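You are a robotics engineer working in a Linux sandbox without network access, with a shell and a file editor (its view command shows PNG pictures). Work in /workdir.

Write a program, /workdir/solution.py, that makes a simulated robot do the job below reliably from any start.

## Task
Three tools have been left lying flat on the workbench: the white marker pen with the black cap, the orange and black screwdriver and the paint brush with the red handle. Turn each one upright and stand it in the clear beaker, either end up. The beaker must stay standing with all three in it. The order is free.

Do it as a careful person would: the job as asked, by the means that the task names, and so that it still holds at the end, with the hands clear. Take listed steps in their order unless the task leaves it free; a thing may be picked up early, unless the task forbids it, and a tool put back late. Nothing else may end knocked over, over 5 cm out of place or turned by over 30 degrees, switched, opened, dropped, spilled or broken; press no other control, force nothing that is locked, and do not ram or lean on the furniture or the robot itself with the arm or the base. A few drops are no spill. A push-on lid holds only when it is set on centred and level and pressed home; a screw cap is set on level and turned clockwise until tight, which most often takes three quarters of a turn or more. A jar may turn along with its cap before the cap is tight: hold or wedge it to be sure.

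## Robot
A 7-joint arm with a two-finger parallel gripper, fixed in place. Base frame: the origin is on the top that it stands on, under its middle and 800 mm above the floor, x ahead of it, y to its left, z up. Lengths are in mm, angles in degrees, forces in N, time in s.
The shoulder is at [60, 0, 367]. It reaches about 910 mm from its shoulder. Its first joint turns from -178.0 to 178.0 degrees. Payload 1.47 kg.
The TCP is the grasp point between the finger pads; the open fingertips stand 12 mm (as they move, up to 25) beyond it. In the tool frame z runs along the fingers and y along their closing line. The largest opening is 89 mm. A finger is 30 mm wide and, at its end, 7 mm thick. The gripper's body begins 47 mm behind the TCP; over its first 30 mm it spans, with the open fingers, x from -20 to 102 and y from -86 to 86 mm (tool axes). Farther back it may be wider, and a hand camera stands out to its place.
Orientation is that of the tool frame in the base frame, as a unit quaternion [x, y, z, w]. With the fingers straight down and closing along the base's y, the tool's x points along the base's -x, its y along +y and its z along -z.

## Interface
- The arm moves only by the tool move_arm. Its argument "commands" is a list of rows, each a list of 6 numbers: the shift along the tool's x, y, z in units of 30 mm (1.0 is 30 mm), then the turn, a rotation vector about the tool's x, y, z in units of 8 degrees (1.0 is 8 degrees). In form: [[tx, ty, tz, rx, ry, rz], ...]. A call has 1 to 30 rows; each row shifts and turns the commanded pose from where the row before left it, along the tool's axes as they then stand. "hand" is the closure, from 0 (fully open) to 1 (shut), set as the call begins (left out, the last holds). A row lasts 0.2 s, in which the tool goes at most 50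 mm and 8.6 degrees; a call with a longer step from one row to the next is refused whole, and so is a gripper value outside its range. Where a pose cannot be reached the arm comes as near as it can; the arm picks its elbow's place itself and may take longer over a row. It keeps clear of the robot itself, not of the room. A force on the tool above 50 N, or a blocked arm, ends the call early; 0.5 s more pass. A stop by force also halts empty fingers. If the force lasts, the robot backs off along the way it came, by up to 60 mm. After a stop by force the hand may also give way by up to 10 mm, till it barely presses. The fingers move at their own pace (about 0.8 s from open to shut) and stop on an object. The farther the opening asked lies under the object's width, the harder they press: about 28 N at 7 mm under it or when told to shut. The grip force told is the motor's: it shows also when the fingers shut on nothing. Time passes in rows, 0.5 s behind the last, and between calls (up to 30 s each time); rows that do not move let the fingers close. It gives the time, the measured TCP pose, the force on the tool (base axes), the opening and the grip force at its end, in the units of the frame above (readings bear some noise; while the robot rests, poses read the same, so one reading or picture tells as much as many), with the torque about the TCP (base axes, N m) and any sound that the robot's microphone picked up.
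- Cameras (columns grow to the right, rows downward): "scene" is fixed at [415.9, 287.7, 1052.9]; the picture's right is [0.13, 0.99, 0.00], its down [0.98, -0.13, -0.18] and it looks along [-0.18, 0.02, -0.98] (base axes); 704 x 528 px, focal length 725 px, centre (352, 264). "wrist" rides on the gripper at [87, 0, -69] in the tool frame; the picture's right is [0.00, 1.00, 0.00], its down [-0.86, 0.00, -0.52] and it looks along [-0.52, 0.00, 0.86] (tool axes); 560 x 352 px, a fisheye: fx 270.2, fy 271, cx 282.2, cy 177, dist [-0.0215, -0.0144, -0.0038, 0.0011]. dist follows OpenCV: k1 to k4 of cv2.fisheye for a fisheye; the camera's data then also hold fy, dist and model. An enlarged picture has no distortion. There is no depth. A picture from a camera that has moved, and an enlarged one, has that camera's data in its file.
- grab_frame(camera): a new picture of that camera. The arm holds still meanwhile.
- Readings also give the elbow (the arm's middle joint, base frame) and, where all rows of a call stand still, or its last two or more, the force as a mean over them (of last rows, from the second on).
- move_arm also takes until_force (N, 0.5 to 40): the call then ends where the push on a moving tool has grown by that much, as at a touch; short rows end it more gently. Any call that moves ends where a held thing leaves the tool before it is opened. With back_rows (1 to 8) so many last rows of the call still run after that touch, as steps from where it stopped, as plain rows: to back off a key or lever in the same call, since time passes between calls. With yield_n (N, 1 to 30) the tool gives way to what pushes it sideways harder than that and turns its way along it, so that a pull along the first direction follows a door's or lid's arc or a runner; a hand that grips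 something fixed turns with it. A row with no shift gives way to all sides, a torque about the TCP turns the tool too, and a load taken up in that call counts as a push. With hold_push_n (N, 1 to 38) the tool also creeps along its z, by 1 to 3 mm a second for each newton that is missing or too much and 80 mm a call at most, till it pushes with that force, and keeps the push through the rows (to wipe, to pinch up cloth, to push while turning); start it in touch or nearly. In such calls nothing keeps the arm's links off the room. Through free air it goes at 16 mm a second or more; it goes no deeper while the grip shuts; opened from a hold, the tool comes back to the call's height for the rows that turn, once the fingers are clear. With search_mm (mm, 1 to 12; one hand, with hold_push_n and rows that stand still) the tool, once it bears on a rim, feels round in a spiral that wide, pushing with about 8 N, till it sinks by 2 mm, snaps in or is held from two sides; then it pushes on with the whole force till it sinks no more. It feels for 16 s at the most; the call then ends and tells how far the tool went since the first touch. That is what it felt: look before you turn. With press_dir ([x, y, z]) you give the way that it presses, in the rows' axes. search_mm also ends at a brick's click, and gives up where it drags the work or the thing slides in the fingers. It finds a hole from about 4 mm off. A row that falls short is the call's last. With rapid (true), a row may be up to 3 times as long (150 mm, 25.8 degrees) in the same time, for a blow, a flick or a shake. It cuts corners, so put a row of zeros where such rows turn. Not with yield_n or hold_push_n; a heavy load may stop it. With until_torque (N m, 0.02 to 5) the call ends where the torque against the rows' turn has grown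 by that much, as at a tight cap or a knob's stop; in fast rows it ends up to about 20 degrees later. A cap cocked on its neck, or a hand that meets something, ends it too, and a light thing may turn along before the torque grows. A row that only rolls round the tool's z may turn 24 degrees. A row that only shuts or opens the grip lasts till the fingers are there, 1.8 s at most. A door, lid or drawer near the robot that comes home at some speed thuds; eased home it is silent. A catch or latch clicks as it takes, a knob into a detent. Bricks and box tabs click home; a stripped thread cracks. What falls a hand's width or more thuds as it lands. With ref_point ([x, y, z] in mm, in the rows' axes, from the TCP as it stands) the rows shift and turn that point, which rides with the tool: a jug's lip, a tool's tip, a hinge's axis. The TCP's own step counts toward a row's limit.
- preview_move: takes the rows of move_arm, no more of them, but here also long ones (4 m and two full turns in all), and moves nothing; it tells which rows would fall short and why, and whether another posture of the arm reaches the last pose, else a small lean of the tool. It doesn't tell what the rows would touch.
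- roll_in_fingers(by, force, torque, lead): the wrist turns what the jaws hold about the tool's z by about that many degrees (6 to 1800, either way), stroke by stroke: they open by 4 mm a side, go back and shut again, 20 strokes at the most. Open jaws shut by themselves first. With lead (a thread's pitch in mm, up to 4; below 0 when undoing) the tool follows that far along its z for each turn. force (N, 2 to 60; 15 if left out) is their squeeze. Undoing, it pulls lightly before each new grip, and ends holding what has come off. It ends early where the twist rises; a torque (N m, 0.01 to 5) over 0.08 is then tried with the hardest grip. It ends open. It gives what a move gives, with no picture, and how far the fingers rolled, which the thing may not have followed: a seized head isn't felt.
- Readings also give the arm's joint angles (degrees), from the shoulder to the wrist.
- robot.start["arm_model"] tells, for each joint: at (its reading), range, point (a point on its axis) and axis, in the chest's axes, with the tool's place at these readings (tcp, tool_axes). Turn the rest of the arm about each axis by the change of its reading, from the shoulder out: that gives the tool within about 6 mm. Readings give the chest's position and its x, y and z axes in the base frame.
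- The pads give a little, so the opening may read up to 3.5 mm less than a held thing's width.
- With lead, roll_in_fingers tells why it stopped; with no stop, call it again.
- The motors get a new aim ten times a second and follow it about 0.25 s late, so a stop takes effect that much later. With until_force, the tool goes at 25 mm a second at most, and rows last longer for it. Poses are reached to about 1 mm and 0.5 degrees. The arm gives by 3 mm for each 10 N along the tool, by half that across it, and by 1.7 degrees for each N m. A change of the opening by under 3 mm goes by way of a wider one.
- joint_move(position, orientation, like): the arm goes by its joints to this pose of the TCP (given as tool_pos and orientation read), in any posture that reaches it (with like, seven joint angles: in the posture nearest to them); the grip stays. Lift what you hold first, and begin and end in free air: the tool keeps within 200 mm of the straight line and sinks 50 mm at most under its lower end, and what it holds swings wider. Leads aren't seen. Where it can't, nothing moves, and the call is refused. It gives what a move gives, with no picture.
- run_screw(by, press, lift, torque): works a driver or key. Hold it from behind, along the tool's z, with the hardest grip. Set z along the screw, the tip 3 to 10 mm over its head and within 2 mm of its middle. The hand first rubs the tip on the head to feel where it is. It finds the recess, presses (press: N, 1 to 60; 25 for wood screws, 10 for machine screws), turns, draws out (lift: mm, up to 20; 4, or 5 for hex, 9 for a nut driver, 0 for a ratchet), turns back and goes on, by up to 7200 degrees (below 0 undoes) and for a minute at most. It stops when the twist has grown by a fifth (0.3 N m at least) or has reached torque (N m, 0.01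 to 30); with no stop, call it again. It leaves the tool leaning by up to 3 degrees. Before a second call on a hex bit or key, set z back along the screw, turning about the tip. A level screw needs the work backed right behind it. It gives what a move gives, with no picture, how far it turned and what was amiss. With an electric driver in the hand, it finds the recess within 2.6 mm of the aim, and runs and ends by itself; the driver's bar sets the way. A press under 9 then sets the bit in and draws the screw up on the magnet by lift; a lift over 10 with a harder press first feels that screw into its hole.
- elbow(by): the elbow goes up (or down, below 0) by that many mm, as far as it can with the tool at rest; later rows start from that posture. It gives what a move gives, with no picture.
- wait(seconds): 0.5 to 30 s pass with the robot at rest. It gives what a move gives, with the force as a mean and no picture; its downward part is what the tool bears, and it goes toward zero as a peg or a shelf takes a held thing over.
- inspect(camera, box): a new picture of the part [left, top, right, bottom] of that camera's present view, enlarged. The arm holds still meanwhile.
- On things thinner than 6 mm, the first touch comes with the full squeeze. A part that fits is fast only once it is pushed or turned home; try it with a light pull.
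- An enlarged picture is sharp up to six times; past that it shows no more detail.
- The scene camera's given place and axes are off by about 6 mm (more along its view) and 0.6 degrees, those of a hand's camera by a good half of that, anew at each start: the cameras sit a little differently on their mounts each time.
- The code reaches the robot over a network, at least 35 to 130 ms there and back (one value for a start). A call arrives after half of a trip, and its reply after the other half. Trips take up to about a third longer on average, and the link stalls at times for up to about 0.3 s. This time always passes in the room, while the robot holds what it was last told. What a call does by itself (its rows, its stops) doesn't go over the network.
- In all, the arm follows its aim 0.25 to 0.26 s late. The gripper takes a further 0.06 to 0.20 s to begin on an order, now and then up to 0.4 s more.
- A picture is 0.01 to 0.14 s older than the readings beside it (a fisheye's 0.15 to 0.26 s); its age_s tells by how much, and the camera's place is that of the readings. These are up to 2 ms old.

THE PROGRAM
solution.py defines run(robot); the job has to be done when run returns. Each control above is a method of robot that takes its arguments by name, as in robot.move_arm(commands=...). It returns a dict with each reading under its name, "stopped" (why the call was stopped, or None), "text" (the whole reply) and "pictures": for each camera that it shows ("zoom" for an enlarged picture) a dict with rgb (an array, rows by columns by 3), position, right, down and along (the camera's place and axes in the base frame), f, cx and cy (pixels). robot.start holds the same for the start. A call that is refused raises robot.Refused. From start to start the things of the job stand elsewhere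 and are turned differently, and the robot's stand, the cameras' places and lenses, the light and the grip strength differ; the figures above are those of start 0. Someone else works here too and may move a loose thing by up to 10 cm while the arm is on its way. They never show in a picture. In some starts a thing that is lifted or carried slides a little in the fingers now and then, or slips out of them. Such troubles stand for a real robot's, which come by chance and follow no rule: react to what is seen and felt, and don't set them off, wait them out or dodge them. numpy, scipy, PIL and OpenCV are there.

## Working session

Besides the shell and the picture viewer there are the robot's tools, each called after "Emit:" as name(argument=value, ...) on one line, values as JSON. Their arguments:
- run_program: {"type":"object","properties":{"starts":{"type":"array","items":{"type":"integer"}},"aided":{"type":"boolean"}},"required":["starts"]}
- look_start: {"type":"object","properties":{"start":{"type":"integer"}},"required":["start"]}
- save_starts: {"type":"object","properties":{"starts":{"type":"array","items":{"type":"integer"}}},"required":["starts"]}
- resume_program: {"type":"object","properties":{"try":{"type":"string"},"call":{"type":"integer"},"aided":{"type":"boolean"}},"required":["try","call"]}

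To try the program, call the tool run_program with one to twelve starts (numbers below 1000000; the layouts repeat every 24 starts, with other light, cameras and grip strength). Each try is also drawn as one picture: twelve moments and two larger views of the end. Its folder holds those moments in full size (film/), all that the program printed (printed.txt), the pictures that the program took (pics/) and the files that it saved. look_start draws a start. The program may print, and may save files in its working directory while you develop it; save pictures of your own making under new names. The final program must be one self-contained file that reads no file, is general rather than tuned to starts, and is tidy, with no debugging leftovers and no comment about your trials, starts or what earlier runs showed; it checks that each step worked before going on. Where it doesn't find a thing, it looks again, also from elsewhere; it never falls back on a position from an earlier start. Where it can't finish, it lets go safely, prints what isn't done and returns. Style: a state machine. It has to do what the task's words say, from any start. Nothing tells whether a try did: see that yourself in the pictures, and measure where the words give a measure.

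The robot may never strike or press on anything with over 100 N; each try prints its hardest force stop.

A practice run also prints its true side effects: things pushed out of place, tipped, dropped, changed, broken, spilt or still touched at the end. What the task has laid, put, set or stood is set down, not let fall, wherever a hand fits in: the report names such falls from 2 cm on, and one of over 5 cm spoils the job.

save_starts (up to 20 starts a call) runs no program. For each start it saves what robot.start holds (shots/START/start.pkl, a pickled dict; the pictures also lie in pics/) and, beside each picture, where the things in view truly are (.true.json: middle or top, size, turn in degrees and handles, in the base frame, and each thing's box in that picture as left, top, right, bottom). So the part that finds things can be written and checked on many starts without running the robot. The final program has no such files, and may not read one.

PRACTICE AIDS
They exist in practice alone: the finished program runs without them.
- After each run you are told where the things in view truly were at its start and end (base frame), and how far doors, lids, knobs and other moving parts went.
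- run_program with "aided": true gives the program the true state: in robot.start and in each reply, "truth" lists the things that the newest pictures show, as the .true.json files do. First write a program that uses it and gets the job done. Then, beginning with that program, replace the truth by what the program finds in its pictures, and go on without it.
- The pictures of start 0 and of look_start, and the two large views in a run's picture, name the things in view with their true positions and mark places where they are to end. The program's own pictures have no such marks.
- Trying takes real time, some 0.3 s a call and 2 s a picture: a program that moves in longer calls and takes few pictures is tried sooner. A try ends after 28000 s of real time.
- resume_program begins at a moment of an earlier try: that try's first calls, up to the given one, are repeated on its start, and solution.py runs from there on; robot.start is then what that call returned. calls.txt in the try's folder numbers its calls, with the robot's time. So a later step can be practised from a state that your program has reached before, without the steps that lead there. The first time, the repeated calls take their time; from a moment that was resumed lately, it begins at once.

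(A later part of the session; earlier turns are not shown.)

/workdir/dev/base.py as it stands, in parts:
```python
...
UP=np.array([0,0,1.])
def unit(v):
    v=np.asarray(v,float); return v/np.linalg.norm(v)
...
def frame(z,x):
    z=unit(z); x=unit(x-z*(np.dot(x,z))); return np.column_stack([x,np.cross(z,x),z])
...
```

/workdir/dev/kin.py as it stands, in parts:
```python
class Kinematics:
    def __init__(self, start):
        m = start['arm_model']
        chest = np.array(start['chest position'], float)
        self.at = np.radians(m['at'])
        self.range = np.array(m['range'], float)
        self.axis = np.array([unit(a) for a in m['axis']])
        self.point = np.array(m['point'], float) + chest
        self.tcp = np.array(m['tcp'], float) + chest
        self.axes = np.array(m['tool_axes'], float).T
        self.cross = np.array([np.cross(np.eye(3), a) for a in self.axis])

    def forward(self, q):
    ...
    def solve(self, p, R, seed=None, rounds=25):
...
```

View /workdir/dev/t.png

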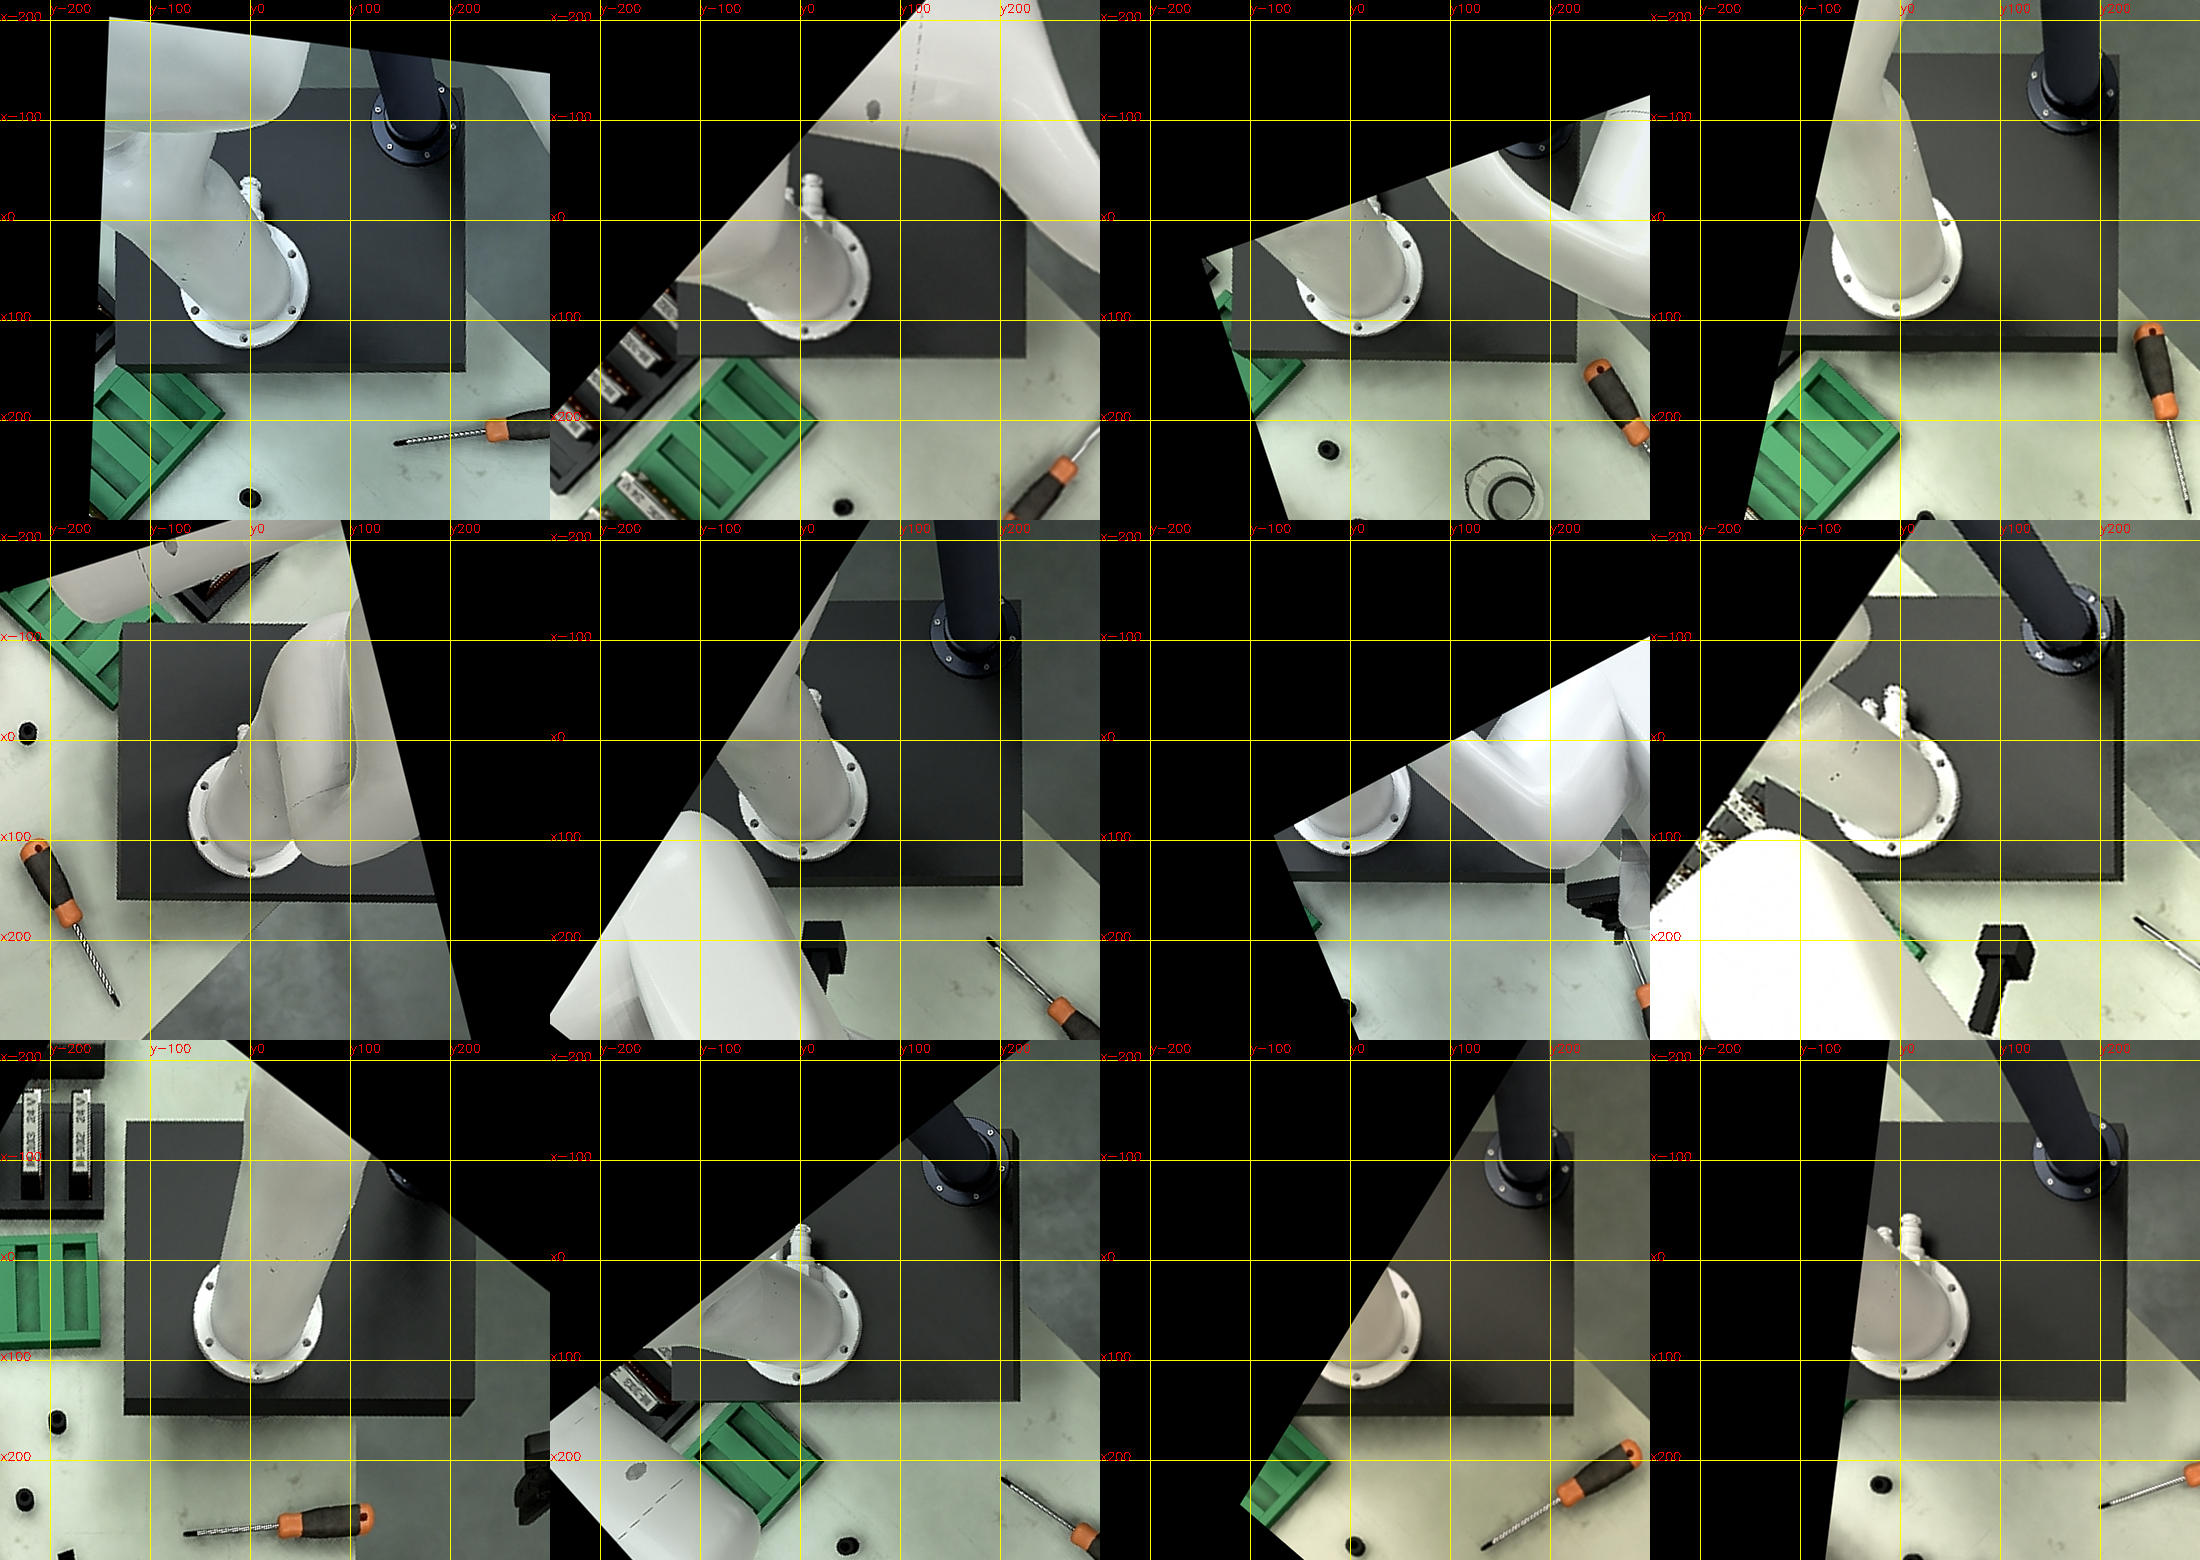

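```bash
cd /workdir; cat > dev/plan.py <<'E'
from collections import namedtuple
Spec = namedtuple('Spec', 'name truth length rest grip width profile')
SCREWDRIVER = Spec('screwdriver','cross screwdriver',204.,15.3,135.,6.,[(12,16),(35,17),(60,17),(92,13),(120,4),(145,4),(170,4),(200,4)])
MARKER = Spec('marker','marker pen',135.,8.3,124.,16.5,[(8,11),(30,11),(55,9),(80,9),(105,9),(127,9)])
BRUSH = Spec('brush','grease brush',220.,8.5,146.,51.,[(14,14),(40,15),(75,11),(105,20),(140,26),(170,26),(200,28)])
TIP=25.0
def tip_depth(w): return float(np.interp(w,[0,22,44,67,89],[25.4,25.3,23.7,19.5,12]))
def turn(axis,deg): return Rot.from_rotvec(unit(axis)*np.radians(deg)).as_matrix()
def heading(deg): return np.array([np.cos(np.radians(deg)),np.sin(np.radians(deg)),0.])
def grasp_pose(spec,foot,u,lean,at=None,width=None):
    a=np.radians(lean); at=spec.grip if at is None else at
    z=-np.cos(a)*UP-np.sin(a)*u; x=-np.cos(a)*u+np.sin(a)*UP
    R=np.column_stack([x,np.cross(z,x),z])
    tip=tip_depth(spec.width if width is None else width)
    gap=max(1.2,spec.rest-11)
    rise=spec.rest-gap
    corner=foot*[1,1,0]+u*at+UP*gap
    if lean: corner=corner+u*np.clip(rise*(1/np.tan(a)-np.tan(a))/2,-13,13)
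    return corner-R@[-15*np.sign(lean),0,tip],R
def hand_spheres(w):
    s=[(87,0,-69,24),(70,0,-95,12),(50,0,-120,12),(0,0,-65,24),(0,0,-125,42),(0,0,-165,45),(0,0,-205,48),(0,0,-247,52),(0,0,-275,48)]
    for k in (-1,1):
        s+=[(0,k*35,-65,24),(0,k*25,-95,32),(0,k*(w/4+42),-45,20),(0,k*(w/2+14),-25,17),(0,k*(w/2+6),-3,13),(8,k*(w/2+3),16,7),(-8,k*(w/2+3),16,7)]
    return np.array(s,float)
class Planner:
    def __init__(s,start):
        s.kin=Kinematics(start); s.posts=[]; s.balls=np.zeros((0,4))
    def clearance(s,q,w,held=None):
        p,R,P,A=s.kin.forward(q)
        S=hand_spheres(w); n=len(S)
        if held is not None: S=np.vstack([S,held])
        C=p[:,None]+np.einsum('nij,kj->nki',R,S[:,:3])
        W=P[:,5]; fore=A[:,4]
        arm=np.stack([W,W+65*A[:,5],W-65*A[:,5],W-100*fore,W-200*fore],1)
        C=np.concatenate([C,arm],1); r=np.r_[S[:,3],[55,50,50,60,60]]
        out=np.maximum(np.abs(C-[0,45,0])-[140,175,100],0)
        d=np.linalg.norm(out,axis=2)
        d=np.minimum(d,np.where(r>22,C[...,2],1e3))
        for x,y,rad,top in [(60,0,72,430),(-95,175,35,1500)]+s.posts:
            d=np.minimum(d,np.hypot(np.maximum(np.hypot(C[...,0]-x,C[...,1]-y)-rad,0),np.maximum(C[...,2]-top,0)))
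        for b in s.balls:
            d=np.minimum(d,np.linalg.norm(C-b[:3],axis=2)-b[3])
        return (d-r).min(1)
    def margin(s,q):
        lo=np.array([-165,-90,-175,12,-130,10,-170]); hi=np.array([165,100,175,168,130,165,170])
        return np.minimum(q-lo,hi-q).min(1)
E
cat > dev/a4.py <<'E'
import sys; sys.path.insert(0,'dev')
from base import *
exec(open('dev/kin.py').read()); exec(open('dev/plan.py').read())
np.set_printoptions(linewidth=200,suppress=True)
def lying(spec,T):
    t=[a for a in T if a['name']==spec.truth][0]; c=np.array(t['centre'],float)
    if spec is MARKER:
        u=-heading(t['yaw']+90); return c-75*u,u
    u=heading(t['yaw']); return c-spec.length/2*u,u
for i in range(12):
    s=pickle.load(open(f'shots/{i}/start.pkl','rb')); T=json.load(open(f'shots/{i}/pics/000_scene.true.json'))['things']
    P=Planner(s); b=[a for a in T if a['name']=='lab beaker'][0]['centre']
    print('start',i)
    for spec in (SCREWDRIVER,MARKER,BRUSH):
        P.posts=[(b[0],b[1],40,97)]+([] if spec is SCREWDRIVER else [(b[0],b[1],35,205)])
        foot,u=lying(spec,T)
        leans=[15,20,25,30,35,40,45,50]
        G=[grasp_pose(spec,foot,u,a) for a in leans]
        res=[]
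        for dz in (0,100):
            q,ok=P.kin.solve(np.array([g[0]+UP*dz for g in G]),np.array([g[1] for g in G]))
            res.append((ok,P.margin(q),P.clearance(q,spec.width+24)))
        print('  %-12s'%spec.name,' '.join('%d:%s'%(a,'--------' if not(res[0][0][k] and res[1][0][k]) else '%4d/%3d'%(min(res[0][1][k],res[1][1][k]),min(res[0][2][k],res[1][2][k]))) for k,a in enumerate(leans)), np.round(q[3]))
E
python3 dev/a4.py
```

```text
start 0
  screwdriver  15:-189/-24 20:-189/-41 25:-190/-46 30:-190/-47 35:-190/-49 40:-190/-50 45:-190/-50 50:-191/-48 [  52.  -24.    0. -179.   88.   21. -129.]
  marker       15:  25/  8 20:  29/  4 25:  33/  0 30:  35/ -6 35:  31/-12 40:  29/-11 45:  26/ -2 50:  25/  0 [ 59.  37.   0. 102. -36.  56. 128.]
  brush        15:  36/ 65 20:  35/ 64 25:  33/ 62 30:  32/ 60 35:  29/ 57 40:  27/ 53 45:  23/ 49 50:  19/ 44 [  41.   56.    0.   69.   34.   64. -115.]
start 1
  screwdriver  15:   8/ 26 20:  12/ 26 25:   9/ 27 30:   7/ 27 35:   5/ 28 40:   3/ 29 45:   2/ 30 50:   1/ 32 [ 76.   6.   0. 147. -38.  47. 147.]
  marker       15:  31/ 32 20:  34/ 33 25:  38/ 34 30:  40/ 36 35:  37/ 39 40:  35/ 41 45:  33/ 43 50:  32/ 46 [ 58.  45.   0.  88. -34.  60. 124.]
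  brush        15:  21/ 57 20:  24/ 55 25:  25/ 52 30:  26/ 49 35:  26/ 46 40:  26/ 42 45:  26/ 38 50:  25/ 35 [ 43.  60.   0.  64.  37.  48. -87.]
start 2
  screwdriver  15:   1/ 47 20:   0/ 59 25:   0/ 68 30:   0/ 66 35:  -1/ 62 40:  -1/ 59 45:  -2/ 54 50:  -2/ 49 [  54.   20.    0.  126.   10.   63. -168.]
  marker       15:  20/ 68 20:  24/ 67 25:  29/ 65 30:  29/ 62 35:  25/ 59 40:  23/ 56 45:  21/ 51 50:  19/ 46 [ 60.  29.   0. 114. -38.  52. 132.]
  brush        15:-------- 20:-------- 25:-------- 30:-------- 35:-------- 40:-------- 45:-------- 50:-------- [ 52.  72.   0.  35. -12.  97. 154.]
start 3
  screwdriver  15:   7/ 30 20:   6/ 39 25:   4/ 46 30:   3/ 54 35:   2/ 62 40:   1/ 59 45:   1/ 54 50:   0/ 49 [  50.   13.    0.  137.   20.   57. -160.]
  marker       15:  31/-24 20:  34/-35 25:  38/-45 30:  40/-45 35:  37/-48 40:  35/-45 45:  33/-45 50:  32/-42 [ 58.  45.   0.  88. -34.  60. 124.]
  brush        15:  33/ 51 20:  32/ 57 25:  31/ 62 30:  29/ 60 35:  26/ 57 40:  23/ 53 45:  19/ 49 50:  12/ 44 [  36.   59.    0.   64.   33.   67. -114.]
start 4
  screwdriver  15: -10/ -9 20:  -8/  0 25:  -8/ 12 30:  -8/ 19 35:  -8/ 19 40:  -8/ 19 45:  -8/ 19 50:  -8/ 19 [-28. -14.   0. 171. -35.  47. 152.]
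  marker       15:  16/ 68 20:  20/ 67 25:  24/ 65 30:  29/ 62 35:  27/ 59 40:  23/ 56 45:  21/ 51 50:  18/ 46 [-41.  27.   0. 118. -43.  47. 128.]
  brush        15:  31/ 65 20:  33/ 64 25:  36/ 62 30:  40/ 60 35:  39/ 57 40:  37/ 53 45:  35/ 49 50:  32/ 44 [ -57.   47.    0.   85.   37.   57. -117.]
start 5
  screwdriver  15: -45/-10 20: -57/-10 25:-------- 30:-185/-41 35:-184/-55 40:-152/-60 45:-150/-60 50:-190/-48 [  70.    1.    0. -173.   20.  -37.    5.]
  marker       15:  25/ 18 20:  29/ 13 25:  33/  9 30:  35/  6 35:  31/  4 40:  29/  6 45:  26/ 13 50:  25/ 22 [ 59.  36.   0. 102. -36.  55. 128.]
  brush        15:-------- 20:-------- 25:-------- 30:-------- 35:-------- 40:-------- 45:-------- 50:-------- [  40.   71.    0.   40.   28.   78. -114.]
start 6
  screwdriver  15:   0/ 28 20:   3/ 18 25:   4/ 12 30:   0/  5 35:  -4/  0 40:  -8/ -6 45:  -8/-10 50:  -5/-12 [ 69.  -5.   0. 164. -88.  22. 133.]
  marker       15:  25/-45 20:  29/-45 25:  33/-45 30:  35/-45 35:  31/-42 40:  29/-42 45:  26/-42 50:  25/-36 [ 59.  37.   0. 102. -36.  56. 128.]
  brush        15:   9/-13 20:   1/-28 25:  -4/-11 30:  -7/-14 35:  -7/-24 40:  -6/-30 45: -16/-31 50: -25/-29 [ 45.  41.   0. 105. -39.   6.  45.]
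start 7
  screwdriver  15: -41/  9 20: -53/  6 25:-190/-12 30:-188/-20 35:-187/-35 40:-188/-48 45:-190/-55 50:-145/-60 [  73.    2.    0. -177.   16.  -35.    3.]
  marker       15:  31/ 53 20:  34/ 57 25:  38/ 59 30:  40/ 62 35:  37/ 59 40:  35/ 56 45:  33/ 51 50:  32/ 46 [ 58.  45.   0.  88. -34.  60. 124.]
  brush        15:-------- 20:-------- 25:-------- 30:-------- 35:-------- 40:-------- 45:-------- 50:-------- [ 55.  72.   0.  33.  -6.  98. 166.]
start 8
  screwdriver  15:-187/-21 20:-189/-18 25: -11/-12 30:  -8/ -1 35:  -5/ 11 40:  -4/ 25 45:  -4/ 25 50:  -4/ 25 [ -26.  -22.    0.  177.   36.   47. -150.]
  marker       15:  16/ 34 20:  20/ 35 25:  25/ 37 30:  27/ 40 35:  24/ 42 40:  21/ 45 45:  18/ 47 50:  16/ 46 [ 10.  25.   0. 120. -41.  48. 132.]
  brush        15:  29/ 65 20:  33/ 64 25:  38/ 62 30:  36/ 60 35:  34/ 57 40:  31/ 53 45:  30/ 49 50:  28/ 44 [ 10.  42.   0.  92. -33.  60. 128.]
start 9
  screwdriver  15: -40/ 15 20: -51/ 17 25:-191/ -6 30:-189/-13 35:-189/-28 40:-189/-41 45:-191/-53 50:-113/-55 [  41.    3.    0. -178.  -13.  -35.   -2.]
  marker       15:  31/-20 20:  34/-20 25:  38/-20 30:  40/-20 35:  37/-20 40:  35/-20 45:  33/-20 50:  31/-20 [ 58.  45.   0.  88. -34.  60. 124.]
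  brush        15:  15/ -4 20:  10/-12 25:   7/-16 30:   6/-16 35:   8/-17 40:  10/-21 45:  13/-19 50:  16/-13 [ 58.  42.   0.  99. -50.  21.  78.]
start 10
  screwdriver  15:  -7/  5 20:  -5/ 10 25:  -6/ 17 30:  -8/ 21 35:  -9/ 28 40:  -8/ 37 45:  -7/ 44 50:  -6/ 45 [  26.  -14.    0.  171.   52.   39. -143.]
  marker       15:  25/-21 20:  29/-27 25:  33/-31 30:  35/-32 35:  31/-32 40:  29/-32 45:  26/-32 50:  25/-32 [ 59.  36.   0. 102. -36.  55. 128.]
  brush        15:  33/ 12 20:  33/  5 25:  33/  1 30:  32/  0 35:  31/  2 40:  30/  9 45:  28/ 16 50:  26/ 23 [ 60.  55.   0.  72. -37.  55. 104.]
start 11
  screwdriver  15:   0/ 23 20:   0/ 25 25:   0/ 25 30:  -3/ 24 35:  -6/ 24 40:  -9/ 24 45:  -7/ 26 50:  -5/ 30 [  46.   -9.    0.  167.   76.   28. -135.]
  marker       15:  20/ -7 20:  24/-16 25:  29/-23 30:  29/-26 35:  25/-24 40:  23/-25 45:  20/-32 50:  19/-32 [ 60.  29.   0. 114. -38.  52. 132.]
  brush        15:  35/ 65 20:  33/ 64 25:  31/ 62 30:  28/ 60 35:  24/ 57 40:  19/ 53 45:  10/ 49 50:-------- [  37.   59.    0.   62.   30.   72. -121.]
```

```bash
cd /workdir; cat > dev/a5.py <<'E'
import sys; sys.path.insert(0,'dev')
from base import *
np.set_printoptions(linewidth=200,suppress=True,precision=2)
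def heading(deg): return np.array([np.cos(np.radians(deg)),np.sin(np.radians(deg)),0.])
# colours in the wrist zooms / scene pictures, relative to the bench
for i in range(12):
    s=pickle.load(open(f'shots/{i}/start.pkl','rb'))
    for cn in ('scene','wrist'):
        im=s['pictures'][cn]['rgb'].astype(float)
        r,g,b=im[...,0],im[...,1],im[...,2]
        hsv=cv2.cvtColor(im.astype(np.uint8),cv2.COLOR_RGB2HSV_FULL).astype(float)
        out=[]
        for t in json.load(open(f'shots/{i}/pics/000_{cn}.true.json'))['things']:
            if t['name'] in('grease brush','cross screwdriver'):
                l,tp,rt,bt=t['box']; sl=np.s_[max(0,tp-8):bt+8,max(0,l-8):rt+8]
                m=(r[sl]-g[sl])>35
                if m.sum()>10:
                    px=im[sl][m]; h=(px[:,1]-px[:,2])/(px[:,0]-px[:,2])
                    out.append('%s %s hue %s bench %s'%(t['name'][6:11],np.median(px,0),np.percentile(h,[10,50,90]),np.percentile(im[sl].reshape(-1,3),70,axis=0)))
        print(i,cn,*out)
E
python3 dev/a5.py
```

```text
0 scene screw [186.5 115.   71. ] hue [0.37 0.38 0.4 ] bench [149. 167. 159.]  brus [173.  67.  65.] hue [-0.01  0.02  0.05] bench [211. 231. 226.]
0 wrist screw [226. 150. 101.] hue [0.37 0.4  0.44] bench [230. 247. 242.]  brus [224. 105. 104.] hue [-0.02  0.01  0.03] bench [255. 255. 255.]
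1 scene screw [175. 102.  66.] hue [0.34 0.36 0.38] bench [167. 171. 153.]  brus [167.  64.  57.] hue [0.05 0.07 0.13] bench [206. 209. 192.]
1 wrist screw [234.5 175.  120. ] hue [0.4  0.48 0.55] bench [254. 255. 237.]  brus [232.5 124.  109.5] hue [0.1  0.13 0.22] bench [255. 255. 250.]
2 scene screw [176. 105.  58.] hue [0.38 0.4  0.42] bench [191. 202. 180.]  brus [175.  58.  48.] hue [0.07 0.08 0.17] bench [215. 223. 204.]
2 wrist screw [243. 165. 106.] hue [0.4  0.45 0.61] bench [255. 255. 254.]  brus [239. 144. 130.] hue [0.11 0.14 0.24] bench [255. 255. 255.]
3 scene screw [206. 121.  68.] hue [0.38 0.39 0.42] bench [210. 216. 186.]  brus [197.  86.  73.] hue [0.08 0.11 0.26] bench [242. 245. 218.]
3 wrist screw [205.5 136.5  87. ] hue [0.4  0.43 0.46] bench [215. 225. 207.]  brus [193.  98.  87.] hue [0.08 0.1  0.18] bench [237. 242. 229.]
4 scene screw [183. 105.  60.] hue [0.35 0.37 0.4 ] bench [177. 183. 166.]  brus [176.  53.  46.] hue [0.04 0.05 0.1 ] bench [205. 210. 194.]
4 wrist screw [186.  112.5  69. ] hue [0.36 0.38 0.4 ] bench [183. 193. 181.]  brus [170.  52.  45.] hue [0.04 0.05 0.11] bench [214. 224. 213.]
5 scene screw [175.   98.   53.5] hue [0.36 0.38 0.41] bench [146. 152. 137.]  brus [155.  57.  50.] hue [0.05 0.07 0.11] bench [193. 199. 182.]
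5 wrist screw [218. 144.  91.] hue [0.39 0.4  0.42] bench [226. 242. 226.]  brus [190.  89.  78.] hue [0.05 0.09 0.4 ] bench [250. 255. 252.]
6 scene screw [197. 115.  71.] hue [0.34 0.36 0.38] bench [174. 179. 170.]  brus [164.  55.  52.] hue [0.01 0.03 0.06] bench [198. 207. 199.]
6 wrist screw [189. 126.  84.] hue [0.39 0.41 0.43] bench [188. 205. 203.]
7 scene screw [226. 140.  79.] hue [0.39 0.41 0.47] bench [223. 226. 197.]  brus [222.5  66.   53. ] hue [0.07 0.09 0.2 ] bench [255. 255. 239.]
7 wrist screw [208. 129.  76.] hue [0.37 0.39 0.44] bench [217.  221.  200.4]  brus [199.  76.  65.] hue [0.07 0.09 0.2 ] bench [249. 249. 231.]
8 scene screw [189. 110.  63.] hue [0.37 0.38 0.41] bench [168. 173. 153.]  brus [180.  51.  41.] hue [0.06 0.08 0.13] bench [217. 225. 205.]
8 wrist screw [227. 146.  92.] hue [0.39 0.41 0.44] bench [219. 223. 197.]  brus [229.  103.5  90. ] hue [0.08 0.11 0.21] bench [255. 255. 252.]
9 scene screw [171.  98.  52.] hue [0.38 0.39 0.42] bench [161. 171. 152.]  brus [153.  49.  40.] hue [0.06 0.07 0.13] bench [181. 192. 173.]
9 wrist screw [187. 109.  63.] hue [0.36 0.37 0.4 ] bench [192. 191. 164.]  brus [195. 108.  95.] hue [0.09 0.12 0.23] bench [225. 220. 195.]
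10 scene screw [190. 109.  60.] hue [0.36 0.38 0.41] bench [173. 169. 138.]  brus [182.  59.  46.] hue [0.09 0.11 0.23] bench [220. 214. 184.]
10 wrist screw [212. 138.  81.] hue [0.4  0.44 0.48] bench [226. 230. 205.]  brus [233.  91.  72.] hue [0.11 0.12 0.26] bench [255. 255. 251.]
11 scene screw [201. 112.  65.] hue [0.34 0.36 0.38] bench [191. 192. 167.]  brus [186.  58.  48.] hue [0.07 0.08 0.17] bench [226. 226. 201.]
11 wrist screw [144.5 103.   60. ] hue [0.49 0.51 0.53] bench [194. 196. 173.]  brus [168.  68.  58.] hue [0.08 0.11 0.19] bench [210. 211. 189.]
```

```bash
cd /workdir; mkdir -p src; cat > src/00_head.py <<'E'
"""Stand the screwdriver, the marker pen and the paint brush in the clear beaker.

Lengths are in mm and angles in degrees. A pose is a position and a 3x3 matrix of axes.
A tool's own frame has its origin at the foot (the end that goes down into the beaker),
x along the tool and y across its width, which is the line the fingers close on.
"""
from collections import namedtuple

import cv2
import numpy as np
from scipy import ndimage
from scipy.optimize import least_squares
from scipy.spatial.transform import Rotation

UP = np.array([0.0, 0.0, 1.0])
RED, ORANGE, DARK, LIGHT = range(4)

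Pose = namedtuple("Pose", "p R")

# parts: (colour, rings); a ring is (distance from the foot, half width, half thickness).
# rest: height of the axis when lying.  grip: where it is held to be stood up.
# balance: where it is held to be laid down elsewhere.
Tool = namedtuple("Tool", "name length rest grip balance parts")

SCREWDRIVER = Tool("screwdriver", 204.0, 15.3, 137.0, 58.0, (
    (ORANGE, ((0, 4, 4), (1.5, 8, 8), (4, 11.7, 11.5), (9, 15.2, 14.7), (16, 16.3, 15.5))),
    (DARK, ((16, 16.3, 15.5), (55, 16.3, 15.5), (68, 14.5, 14), (80, 12.3, 12.3))),
    (ORANGE, ((80, 12.3, 12.3), (98, 12.7, 12.7), (102, 11.3, 11.3), (104.5, 8, 8))),
    (None, ((104.5, 2.9, 2.9), (190, 2.9, 2.9))),
    (DARK, ((190, 2.9, 2.9), (199, 2.9, 2.9), (204, 1, 1)))))
MARKER = Tool("marker pen", 135.0, 8.3, 122.0, 72.0, (
    (DARK, ((0, 5.5, 5.5), (1, 7, 7), (3, 8.2, 8.2), (44.5, 8.2, 8.2))),
    (LIGHT, ((44.5, 8.2, 8.2), (133.5, 8.2, 8.2), (135, 7, 7)))))
BRUSH = Tool("paint brush", 220.0, 8.5, 146.0, 146.0, (
    (RED, ((0, 3, 2), (2, 7.5, 4.5), (7, 12, 7), (16, 14.3, 8), (33, 15.2, 8.5), (55, 12.7, 8),
           (72, 10, 7), (82, 9.7, 7), (92, 11.7, 7), (110, 19.5, 7.5), (127, 23.7, 8))),
    (None, ((127, 25.3, 8.5), (164, 25.3, 8.5))),
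    (DARK, ((164, 25.3, 7.5), (219, 25.7, 7)))))

RIM_RADIUS = 34.1    # middle of the dark bead round the beaker's mouth
RIM_HEIGHT = 94.0


# ---------------------------------------------------------------- geometry

def unit(v):
    v = np.asarray(v, float)
    return v / np.linalg.norm(v, axis=-1, keepdims=True)


def heading(angle):
    """The level unit vector(s) at this angle from the base's x."""
    a = np.radians(angle)
    return np.stack([np.cos(a), np.sin(a), np.zeros_like(a)], -1)


def bearing(v):
    return np.degrees(np.arctan2(v[..., 1], v[..., 0]))


def rotation(vector):
    return Rotation.from_rotvec(vector, degrees=True).as_matrix()


def angle_between(R0, R1):
    return np.degrees(Rotation.from_matrix(R0.T @ R1).magnitude())


def compose(a, b):
    return Pose(a.p + a.R @ b.p, a.R @ b.R)


def inverse(a):
    return Pose(-a.R.T @ a.p, a.R.T)


def shifted(pose, by):
    return Pose(pose.p + by, pose.R)


def along(pose, distance):
    """The point on a tool's axis at this distance from its foot."""
    return pose.p + np.multiply.outer(distance, pose.R[:, 0])


def lying(tool, middle, angle):
    axis = heading(angle)
    foot = np.array([middle[0], middle[1], tool.rest]) - axis * tool.length / 2
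    return Pose(foot, np.column_stack([axis, np.cross(UP, axis), UP]))


def half_width(tool, distance):
    rings = np.vstack([rings for _, rings in tool.parts])
    return np.interp(distance, rings[:, 0], rings[:, 1])


E
cat > src/10_vision.py <<'E'
# ---------------------------------------------------------------- pictures

class View:
    """A picture, its camera, and a map of how strongly each colour shows in it."""

    def __init__(self, picture, correction=None):
        self.picture = picture
        axes = np.column_stack([picture["right"], picture["down"], picture["along"]])
        self.nominal = Pose(np.array(picture["position"], float), axes)
        self.camera = self.nominal if correction is None else compose(self.nominal, correction)
        self.rgb = picture["rgb"].astype(np.float32)
        red, green, blue = cv2.GaussianBlur(self.rgb, (0, 0), 0.7).transpose(2, 0, 1)
        grey = (red + green + blue) / 3
        level = grey / max(np.percentile(grey, 85), 60)
        hue = (green - blue) / np.maximum(red - blue, 10)
        warmth = np.clip(((red - np.minimum(green, blue)) / (red + 25) - 0.14) / 0.3, 0, 1)
        orange = np.clip((hue - 0.22) / 0.1, 0, 1)
        self.maps = np.dstack([
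            warmth * (1 - orange),
            warmth * orange * np.clip((0.72 - hue) / 0.1, 0, 1),
            np.clip((0.6 - np.maximum(red, green) / np.maximum(grey, 1) * level) / 0.35, 0, 1),
            np.log(level + 0.1)]).astype(np.float32)

    def project(self, points, camera=None):
        camera, lens = camera or self.camera, self.picture
        x, y, z = np.moveaxis((points - camera.p) @ camera.R, -1, 0)
        if lens.get("model") == "fisheye":
            radius = np.hypot(x, y) + 1e-9
            off = np.minimum(np.arctan2(radius, z), 1.4)
            scale = off * (1 + sum(k * off ** (2 * i + 2) for i, k in enumerate(lens["dist"]))) / radius
        else:
            scale = 1 / np.maximum(z, 1e-3)
        return np.stack([lens["cx"] + lens["f"] * scale * x,
                         lens["cy"] + lens.get("fy", lens["f"]) * scale * y], -1) - 0.5

    def shows(self, pixels):
        height, width = self.rgb.shape[:2]
        return ((pixels >= 0) & (pixels <= [width - 1, height - 1])).all(-1)

    def sample(self, pixels, image=None):
        pixels = np.clip(pixels, -10, 5000).astype(np.float32)
        return cv2.remap(self.maps if image is None else image, pixels[..., 0], pixels[..., 1],
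                         cv2.INTER_LINEAR, borderMode=cv2.BORDER_REPLICATE)

    def aim(self):
        """The point of the bench plane in the middle of the picture."""
        lens = self.picture
        height, width = self.rgb.shape[:2]
        ray = self.camera.R @ [width / 2 - lens["cx"], height / 2 - lens["cy"], lens["f"]]
        return self.camera.p - ray * self.camera.p[2] / min(ray[2], -1e-3)


def level_grid(middle, reach, step, height):
    offsets = np.arange(-reach, reach + step / 2, step)
    x, y = np.meshgrid(middle[0] + offsets, middle[1] + offsets, indexing="ij")
    return np.dstack([x, y, np.full_like(x, height)])


def peaks(score, spacing, count):
    """Indices of the highest local maxima."""
    tops = np.argwhere((score == ndimage.maximum_filter(score, spacing)) & (score > 0.02))
    return [tuple(i) for i in tops[np.argsort(-score[tuple(tops.T)])][:count]]


def outline(tool, pose, eye):
    """Points, outward directions and colours of a tool's visible edges, in its own frame."""
    eye = pose.R.T @ (eye - pose.p)
    side = unit(np.cross([1.0, 0, 0], eye))
    angles = np.radians(np.arange(0, 360, 7.5))
    edges = []
    for colour, rings in tool.parts:
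        if colour is None:
            continue
        rings = np.array(rings, float)
        first, last = rings[0, 0], rings[-1, 0]
        s = np.union1d(rings[:, 0], np.linspace(first, last, int((last - first) / 3) + 1))
        a, b = np.interp(s, rings[:, 0], rings[:, 1]), np.interp(s, rings[:, 0], rings[:, 2])
        skin = np.dstack(np.broadcast_arrays(s[:, None], np.outer(a, np.cos(angles)), np.outer(b, np.sin(angles))))
        rays = unit(skin - eye)
        across, slope = rays @ side, np.gradient(a, s)
        for i in np.flatnonzero((s > first + 2) & (s < last - 2) & (np.abs(slope) < 0.7)):
            for sign in (-1, 1):
                edges.append((skin[i, np.argmax(sign * across[i])], sign * side - [slope[i], 0, 0], colour))
        for ring, sign in ((0, -1), (-1, 1)):
            neighbour = half_width(tool, s[ring] + sign * 0.5)
            covered = 0 < s[ring] < tool.length - 2 and neighbour > 0.7 * a[ring]
            if covered:
                usable = np.zeros(across.shape, bool)
                usable[ring] = skin[ring, :, 1:] @ eye[1:] > 0
            else:
                usable = np.repeat((np.abs(s - s[ring]) < 10)[:, None], len(angles), 1)
            span = np.abs(across[usable]).max()
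            for share in np.linspace(-0.6, 0.6, 3 if a[ring] < 3 else 7):
                near = usable & (np.abs(across - share * span) < 0.1 * span)
                if near.any():
                    edges.append((skin[near][np.argmax(sign * rays[near][:, 0])], [sign, 0, 0], colour))
    points, normals, colours = zip(*edges)
    return np.array(points), unit(normals), np.array(colours)


def search_edges(view, points, normals, colours, reach):
    """Looks along each normal for the edge of that colour (or, with no colours, for a dark line).

    Gives the pixels found, the normals in the picture (mm per pixel) and each edge's strength (0 to 1).
    """
    pixels = view.project(points)
    per_mm = view.project(points + 0.1 * normals) * 10 - pixels * 10
    size = np.linalg.norm(per_mm, axis=1) + 1e-6
    step = max(0.2, 0.5 / np.median(size))
    span = int(round(max(1.2, 1.5 / np.median(size)) / step))
    count = int(reach / step) + 1
    offsets = np.arange(-count - 3 * span, count + 3 * span + 1) * step
    lines = view.sample(pixels[:, None] + offsets[:, None] * per_mm[:, None])
    profile = lines[np.arange(len(points)), :, LIGHT if colours is None else colours]
    profile = ndimage.gaussian_filter1d(profile, span / 2, axis=1)
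    at = np.arange(3 * span, len(offsets) - 3 * span)
    if colours is None:
        response = (np.minimum(profile[:, at - 2 * span], profile[:, at + 2 * span]) - profile[:, at]) / 0.3
    else:
        response = (profile[:, at - span] - profile[:, at + span]) / np.where(colours == LIGHT, 0.07, 0.6)[:, None]
    best = np.argmax(response * (1 - 0.4 * (offsets[at] / (count * step)) ** 2), 1)
    strength = np.clip(response[np.arange(len(points)), best], 0, 1) * view.shows(pixels)
    return pixels + offsets[at][best][:, None] * per_mm, per_mm / size[:, None] ** 2, strength


def misfit(view, points, found, camera=None):
    """How far (mm) these points lie from the edges found for them."""
    pixels, normals, _ = found
    return ((view.project(points, camera) - pixels) * normals).sum(1)


def soften(errors, scale):
    """Residuals that make least squares give little weight to outliers."""
    return np.sign(errors) * np.sqrt(np.log1p((errors / scale) ** 2))


def fit_tool(views, tool, pose, spread, pivot=0.0, reaches=(8, 4, 2), upto=np.inf):
    """Moves the tool's model onto its edges in the pictures. Gives the pose and how well it fits (0 to 1).

    spread: the uncertainty of the first pose as shifts along and turns about the tool's axes (0: fixed),
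    turning about the point `pivot` on its axis. Only edges nearer to the foot than `upto` count.
    """
    spread = np.array(spread, float)
    free = spread > 0
    centre = np.array([pivot, 0, 0])

    def moved(change):
        full = np.zeros(6)
        full[free] = change
        R = rotation(full[3:])
        return compose(pose, Pose(full[:3] + centre - R @ centre, R))

    def errors(change):
        now = moved(change)
        return np.concatenate([misfit(view, now.p + points @ now.R.T, found) for view, points, _, found in edges])

    change = np.zeros(free.sum())
    for reach in reaches:
        now, edges = moved(change), []
        for view in views:
            points, normals, colours = outline(tool, now, view.camera.p)
            keep = (points[:, 0] < upto) & view.shows(view.project(now.p + points @ now.R.T))
            if keep.sum() >= 10:
                points, normals, colours = points[keep], normals[keep], colours[keep]
                edges.append((view, points, colours,
                              search_edges(view, now.p + points @ now.R.T, normals @ now.R.T, colours, reach)))
        if not edges:
            return pose, 0.0
        strength = np.concatenate([found[2] for *_, found in edges])
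        change = least_squares(lambda c: np.r_[strength * soften(errors(c), reach / 3), c / spread[free]],
                               change, max_nfev=12).x
    colours = np.concatenate([colours for _, _, colours, _ in edges])
    good = strength * (np.abs(errors(change)) < 1.8)
    return moved(change), float(np.mean([good[colours == c].mean() ** 0.5 for c in set(colours)]) ** 2)


def find_lying(view, tool, middle, reach):
    """Likely poses of a tool lying within reach of a point, best first, each with its quality."""
    step = 2.5
    grid = level_grid(middle, reach + tool.length / 2, step, tool.rest)
    pixels = view.project(grid)
    maps = view.sample(pixels) * view.shows(pixels)[..., None]
    cells = level_grid((0, 0), step * np.ceil(tool.length / 2 / step + 4), step, 0)
    colours = {colour for colour, _ in tool.parts} - {None, LIGHT}
    best, turned = np.zeros(grid.shape[:2], np.float32), np.zeros(grid.shape[:2])
    for angle in range(0, 360, 6):
        s, off = cells @ heading(angle) + tool.length / 2, np.abs(cells @ heading(angle + 90))
        body = off < half_width(tool, s)
        scores = []
        for colour in colours:
            inside = body & np.any([(s > r[0][0]) & (s < r[-1][0]) for c, r in tool.parts if c == colour], 0)
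            around = ndimage.binary_dilation(inside, iterations=3) & ~inside
            scores.append(cv2.filter2D(maps[..., colour], -1, inside / inside.sum() - around / around.sum()))
        score = np.min(scores, 0)
        turned[score > best], best = angle, np.maximum(best, score)
    found = []
    for index in peaks(best, 9, 12 if len(colours) == 1 else 4):
        if best[index] < 0.2:
            break
        start = lying(tool, grid[index], turned[index])
        guesses = [start]
        if len(colours) == 1:
            cap = along(start, 22.0)
            guesses = [lying(tool, cap + heading(turned[index] + by) * (tool.length / 2 - 22), turned[index] + by)
                       for by in (-6, 0, 6, 174, 180, 186)]
        found.append(max((fit_tool([view], tool, guess, (20, 20, 0, 0, 0, 20), tool.length / 2, (6, 3))
                          for guess in guesses), key=lambda fit: fit[1]))
    return sorted(found, key=lambda fit: -fit[1])


RIM_NORMALS = heading(np.arange(0, 360, 4.0))


def rim_points(centre):
    return np.array([centre[0], centre[1], RIM_HEIGHT]) + RIM_RADIUS * RIM_NORMALS


def fit_rim(view, centre, reaches=(6, 3, 2)):
    """Moves the beaker's rim onto the dark ring in the picture. Gives its centre and quality."""
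    centre = np.array(centre[:2], float)
    for reach in reaches:
        found = search_edges(view, rim_points(centre), RIM_NORMALS, None, reach)
        centre = least_squares(lambda c: found[2] * soften(misfit(view, rim_points(c), found), reach / 3),
                               centre, max_nfev=12).x
    good = found[2] * (np.abs(misfit(view, rim_points(centre), found)) < 1.6)
    return np.r_[centre, 0.0], float(good.mean())


def find_beaker(view, middle, reach):
    """Likely centres of the beaker within reach of a point, best first, each with its quality."""
    step = 1.25
    grid = level_grid(middle, reach + 40, step, RIM_HEIGHT)
    pixels = view.project(grid)
    light = view.sample(pixels, cv2.GaussianBlur(view.maps[..., LIGHT], (0, 0), 0.6))
    lines = cv2.morphologyEx(light, cv2.MORPH_BLACKHAT, cv2.getStructuringElement(cv2.MORPH_ELLIPSE, (7, 7)))
    lines = np.clip(lines / 0.3, 0, 1) * view.shows(pixels).astype(np.float32)
    off = np.abs(np.linalg.norm(level_grid((0, 0), 45, step, 0), axis=2) - RIM_RADIUS)
    on, beside = off < 1.3, (off > 3) & (off < 7)
    score = cv2.filter2D(lines, -1, on / on.sum() - beside / beside.sum())
    return sorted((fit_rim(view, grid[index], (3, 2)) for index in peaks(score, 15, 5)), key=lambda fit: -fit[1])


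E
cat > dev/common.py <<'E'
import sys,glob,pickle,json,time,os
for f in sorted(glob.glob('/workdir/src/*.py')): exec(compile(open(f).read(),f,'exec'))
np.set_printoptions(linewidth=200,suppress=True,precision=2)
TN={'screwdriver':'cross screwdriver','marker pen':'marker pen','paint brush':'grease brush'}
def true_lying(tool,T):
    t=[a for a in T if a['name']==TN[tool.name]]
    if not t: return None
    t=t[0]; c=np.array(t['centre'],float)
    if tool is MARKER: return lying(tool,c+7.7*heading(t['yaw']+90.),t['yaw']-90.)
    return lying(tool,c,float(t['yaw']))
def draw_tool(im,view,tool,pose,col=(0,255,0)):
    P,N,C=outline(tool,pose,view.camera.p)
    for q in view.project(pose.p+P@pose.R.T):
        if np.abs(q).max()<3000: cv2.circle(im,(int(round(q[0]*8)),int(round(q[1]*8))),8,col,-1,cv2.LINE_AA,3)
def draw_pts(im,view,P,col=(0,255,0)):
    for q in view.project(P):
        if np.abs(q).max()<3000: cv2.circle(im,(int(round(q[0]*8)),int(round(q[1]*8))),8,col,-1,cv2.LINE_AA,3)
def bgr(view): return np.ascontiguousarray(view.picture['rgb'][:,:,::-1])
def load_pic(f):
    d=json.load(open(f[:-4]+'.json')); d['rgb']=cv2.imread(f)[:,:,::-1]
    return d
def sheet(ims,n,out,sc=1):
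    ims=[cv2.resize(i,None,fx=sc,fy=sc,interpolation=cv2.INTER_AREA) for i in ims]
    H=max(i.shape[0] for i in ims);W=max(i.shape[1] for i in ims)
    o=np.zeros((H*((len(ims)+n-1)//n),W*n,3),np.uint8)
    for k,i in enumerate(ims): o[k//n*H:k//n*H+i.shape[0],k%n*W:k%n*W+i.shape[1]]=i
    cv2.imwrite(out,o)
E
cat > dev/t_find.py <<'E'
exec(open('/workdir/dev/common.py').read())
cam=sys.argv[1]; ims=[]
for i in sys.argv[2:]:
    s=pickle.load(open(f'shots/{i}/start.pkl','rb')); T=json.load(open(f'shots/{i}/pics/000_scene.true.json'))['things']
    t0=time.time(); v=View(s['pictures'][cam]); im=bgr(v)
    b=np.array([a for a in T if a['name']=='lab beaker'][0]['centre'],float)*[1,1,0]
    F=find_beaker(v,v.aim(),500)
    line='%3s beaker %s q %.2f/%.2f'%(i,np.round(F[0][0]-b)[:2],F[0][1],max([f[1] for f in F if np.linalg.norm(f[0]-F[0][0])>10]+[0]))
    draw_pts(im,v,rim_points(F[0][0])[::3])
    for tool in (SCREWDRIVER,MARKER,BRUSH):
        F=find_lying(v,tool,v.aim(),450); tr=true_lying(tool,T)
        if not F: line+=' | none'; continue
        line+=' | %s %s %4.0f q %.2f/%.2f'%(tool.name[:6],np.round(F[0][0].p-tr.p)[:2],angle_between(F[0][0].R,tr.R),F[0][1],max([f[1] for f in F if np.linalg.norm(f[0].p-F[0][0].p)>20]+[0]))
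        draw_tool(im,v,tool,F[0][0])
    print(line,'%.1fs'%(time.time()-t0)); ims.append(im)
sheet(ims[:12],4,'dev/t.png',.75)
E
python3 dev/t_find.py scene 0 1 2 3 4 5 6 7 8 9 10 11
```

```text
  0 beaker [ 7. -0.] q 0.91/0.36 | screwd [6. 0.]    1 q 0.90/0.43 | marker [ 7. -1.]    0 q 0.86/0.47 | paint  [3. 1.]    1 q 0.93/0.24 15.0s
  1 beaker [-1.  7.] q 0.58/0.34 | screwd [-2.  4.]    1 q 0.81/0.56 | marker [-0.  5.]    1 q 0.99/0.57 | paint  [-2.  9.]    0 q 0.96/0.28 16.2s
  2 beaker [-3.  8.] q 0.69/0.36 | screwd [-6.  7.]    2 q 0.90/0.45 | marker [-4.  2.]    0 q 0.98/0.47 | paint  [-4. -3.]    1 q 1.00/0.36 14.1s
  3 beaker [-15.   2.] q 0.77/0.25 | screwd [-24.   3.]    2 q 0.73/0.57 | marker [-13.  -0.]    0 q 0.95/0.48 | paint  [-14.   5.]    1 q 0.85/0.24 12.6s
  4 beaker [13.  4.] q 0.80/0.42 | screwd [12.  1.]    1 q 0.89/0.43 | marker [10.  2.]    1 q 0.95/0.56 | paint  [12. -0.]    1 q 0.99/0.25 12.3s
  5 beaker [-1.  9.] q 0.83/0.32 | screwd [ 2. 10.]    1 q 0.86/0.44 | marker [2. 9.]    0 q 0.99/0.54 | paint  [-3. 13.]    1 q 0.67/0.24 14.0s
  6 beaker [-2. -5.] q 0.81/0.27 | screwd [-0. -3.]    0 q 0.76/0.47 | marker [-3. -6.]    0 q 0.92/0.53 | paint  [ 0. -4.]    0 q 0.96/0.00 12.6s
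  7 beaker [-6. -1.] q 0.60/0.45 | screwd [-2.  2.]    1 q 0.80/0.59 | marker [-1. -0.]    0 q 0.99/0.54 | paint  [-3. -1.]    0 q 0.99/0.38 13.2s
  8 beaker [6. 4.] q 0.81/0.29 | screwd [3. 9.]    1 q 0.82/0.51 | marker [5. 2.]    1 q 0.88/0.46 | paint  [6. 1.]    0 q 0.97/0.19 13.4s
  9 beaker [-7. -4.] q 0.69/0.30 | screwd [-1. -1.]    1 q 0.84/0.49 | marker [-108. -280.]  160 q 0.54/0.54 | paint  [-5. -6.]    0 q 0.99/0.13 13.3s
 10 beaker [8. 5.] q 0.66/0.36 | screwd [ 5. 10.]    1 q 0.84/0.47 | marker [7. 7.]    0 q 0.98/0.57 | paint  [9. 7.]    0 q 0.92/0.00 12.1s
 11 beaker [-1.  6.] q 0.63/0.38 | screwd [-1.  9.]    1 q 0.86/0.54 | marker [0. 3.]    0 q 1.00/0.58 | paint  [-0.  6.]    1 q 0.99/0.00 11.0s
```

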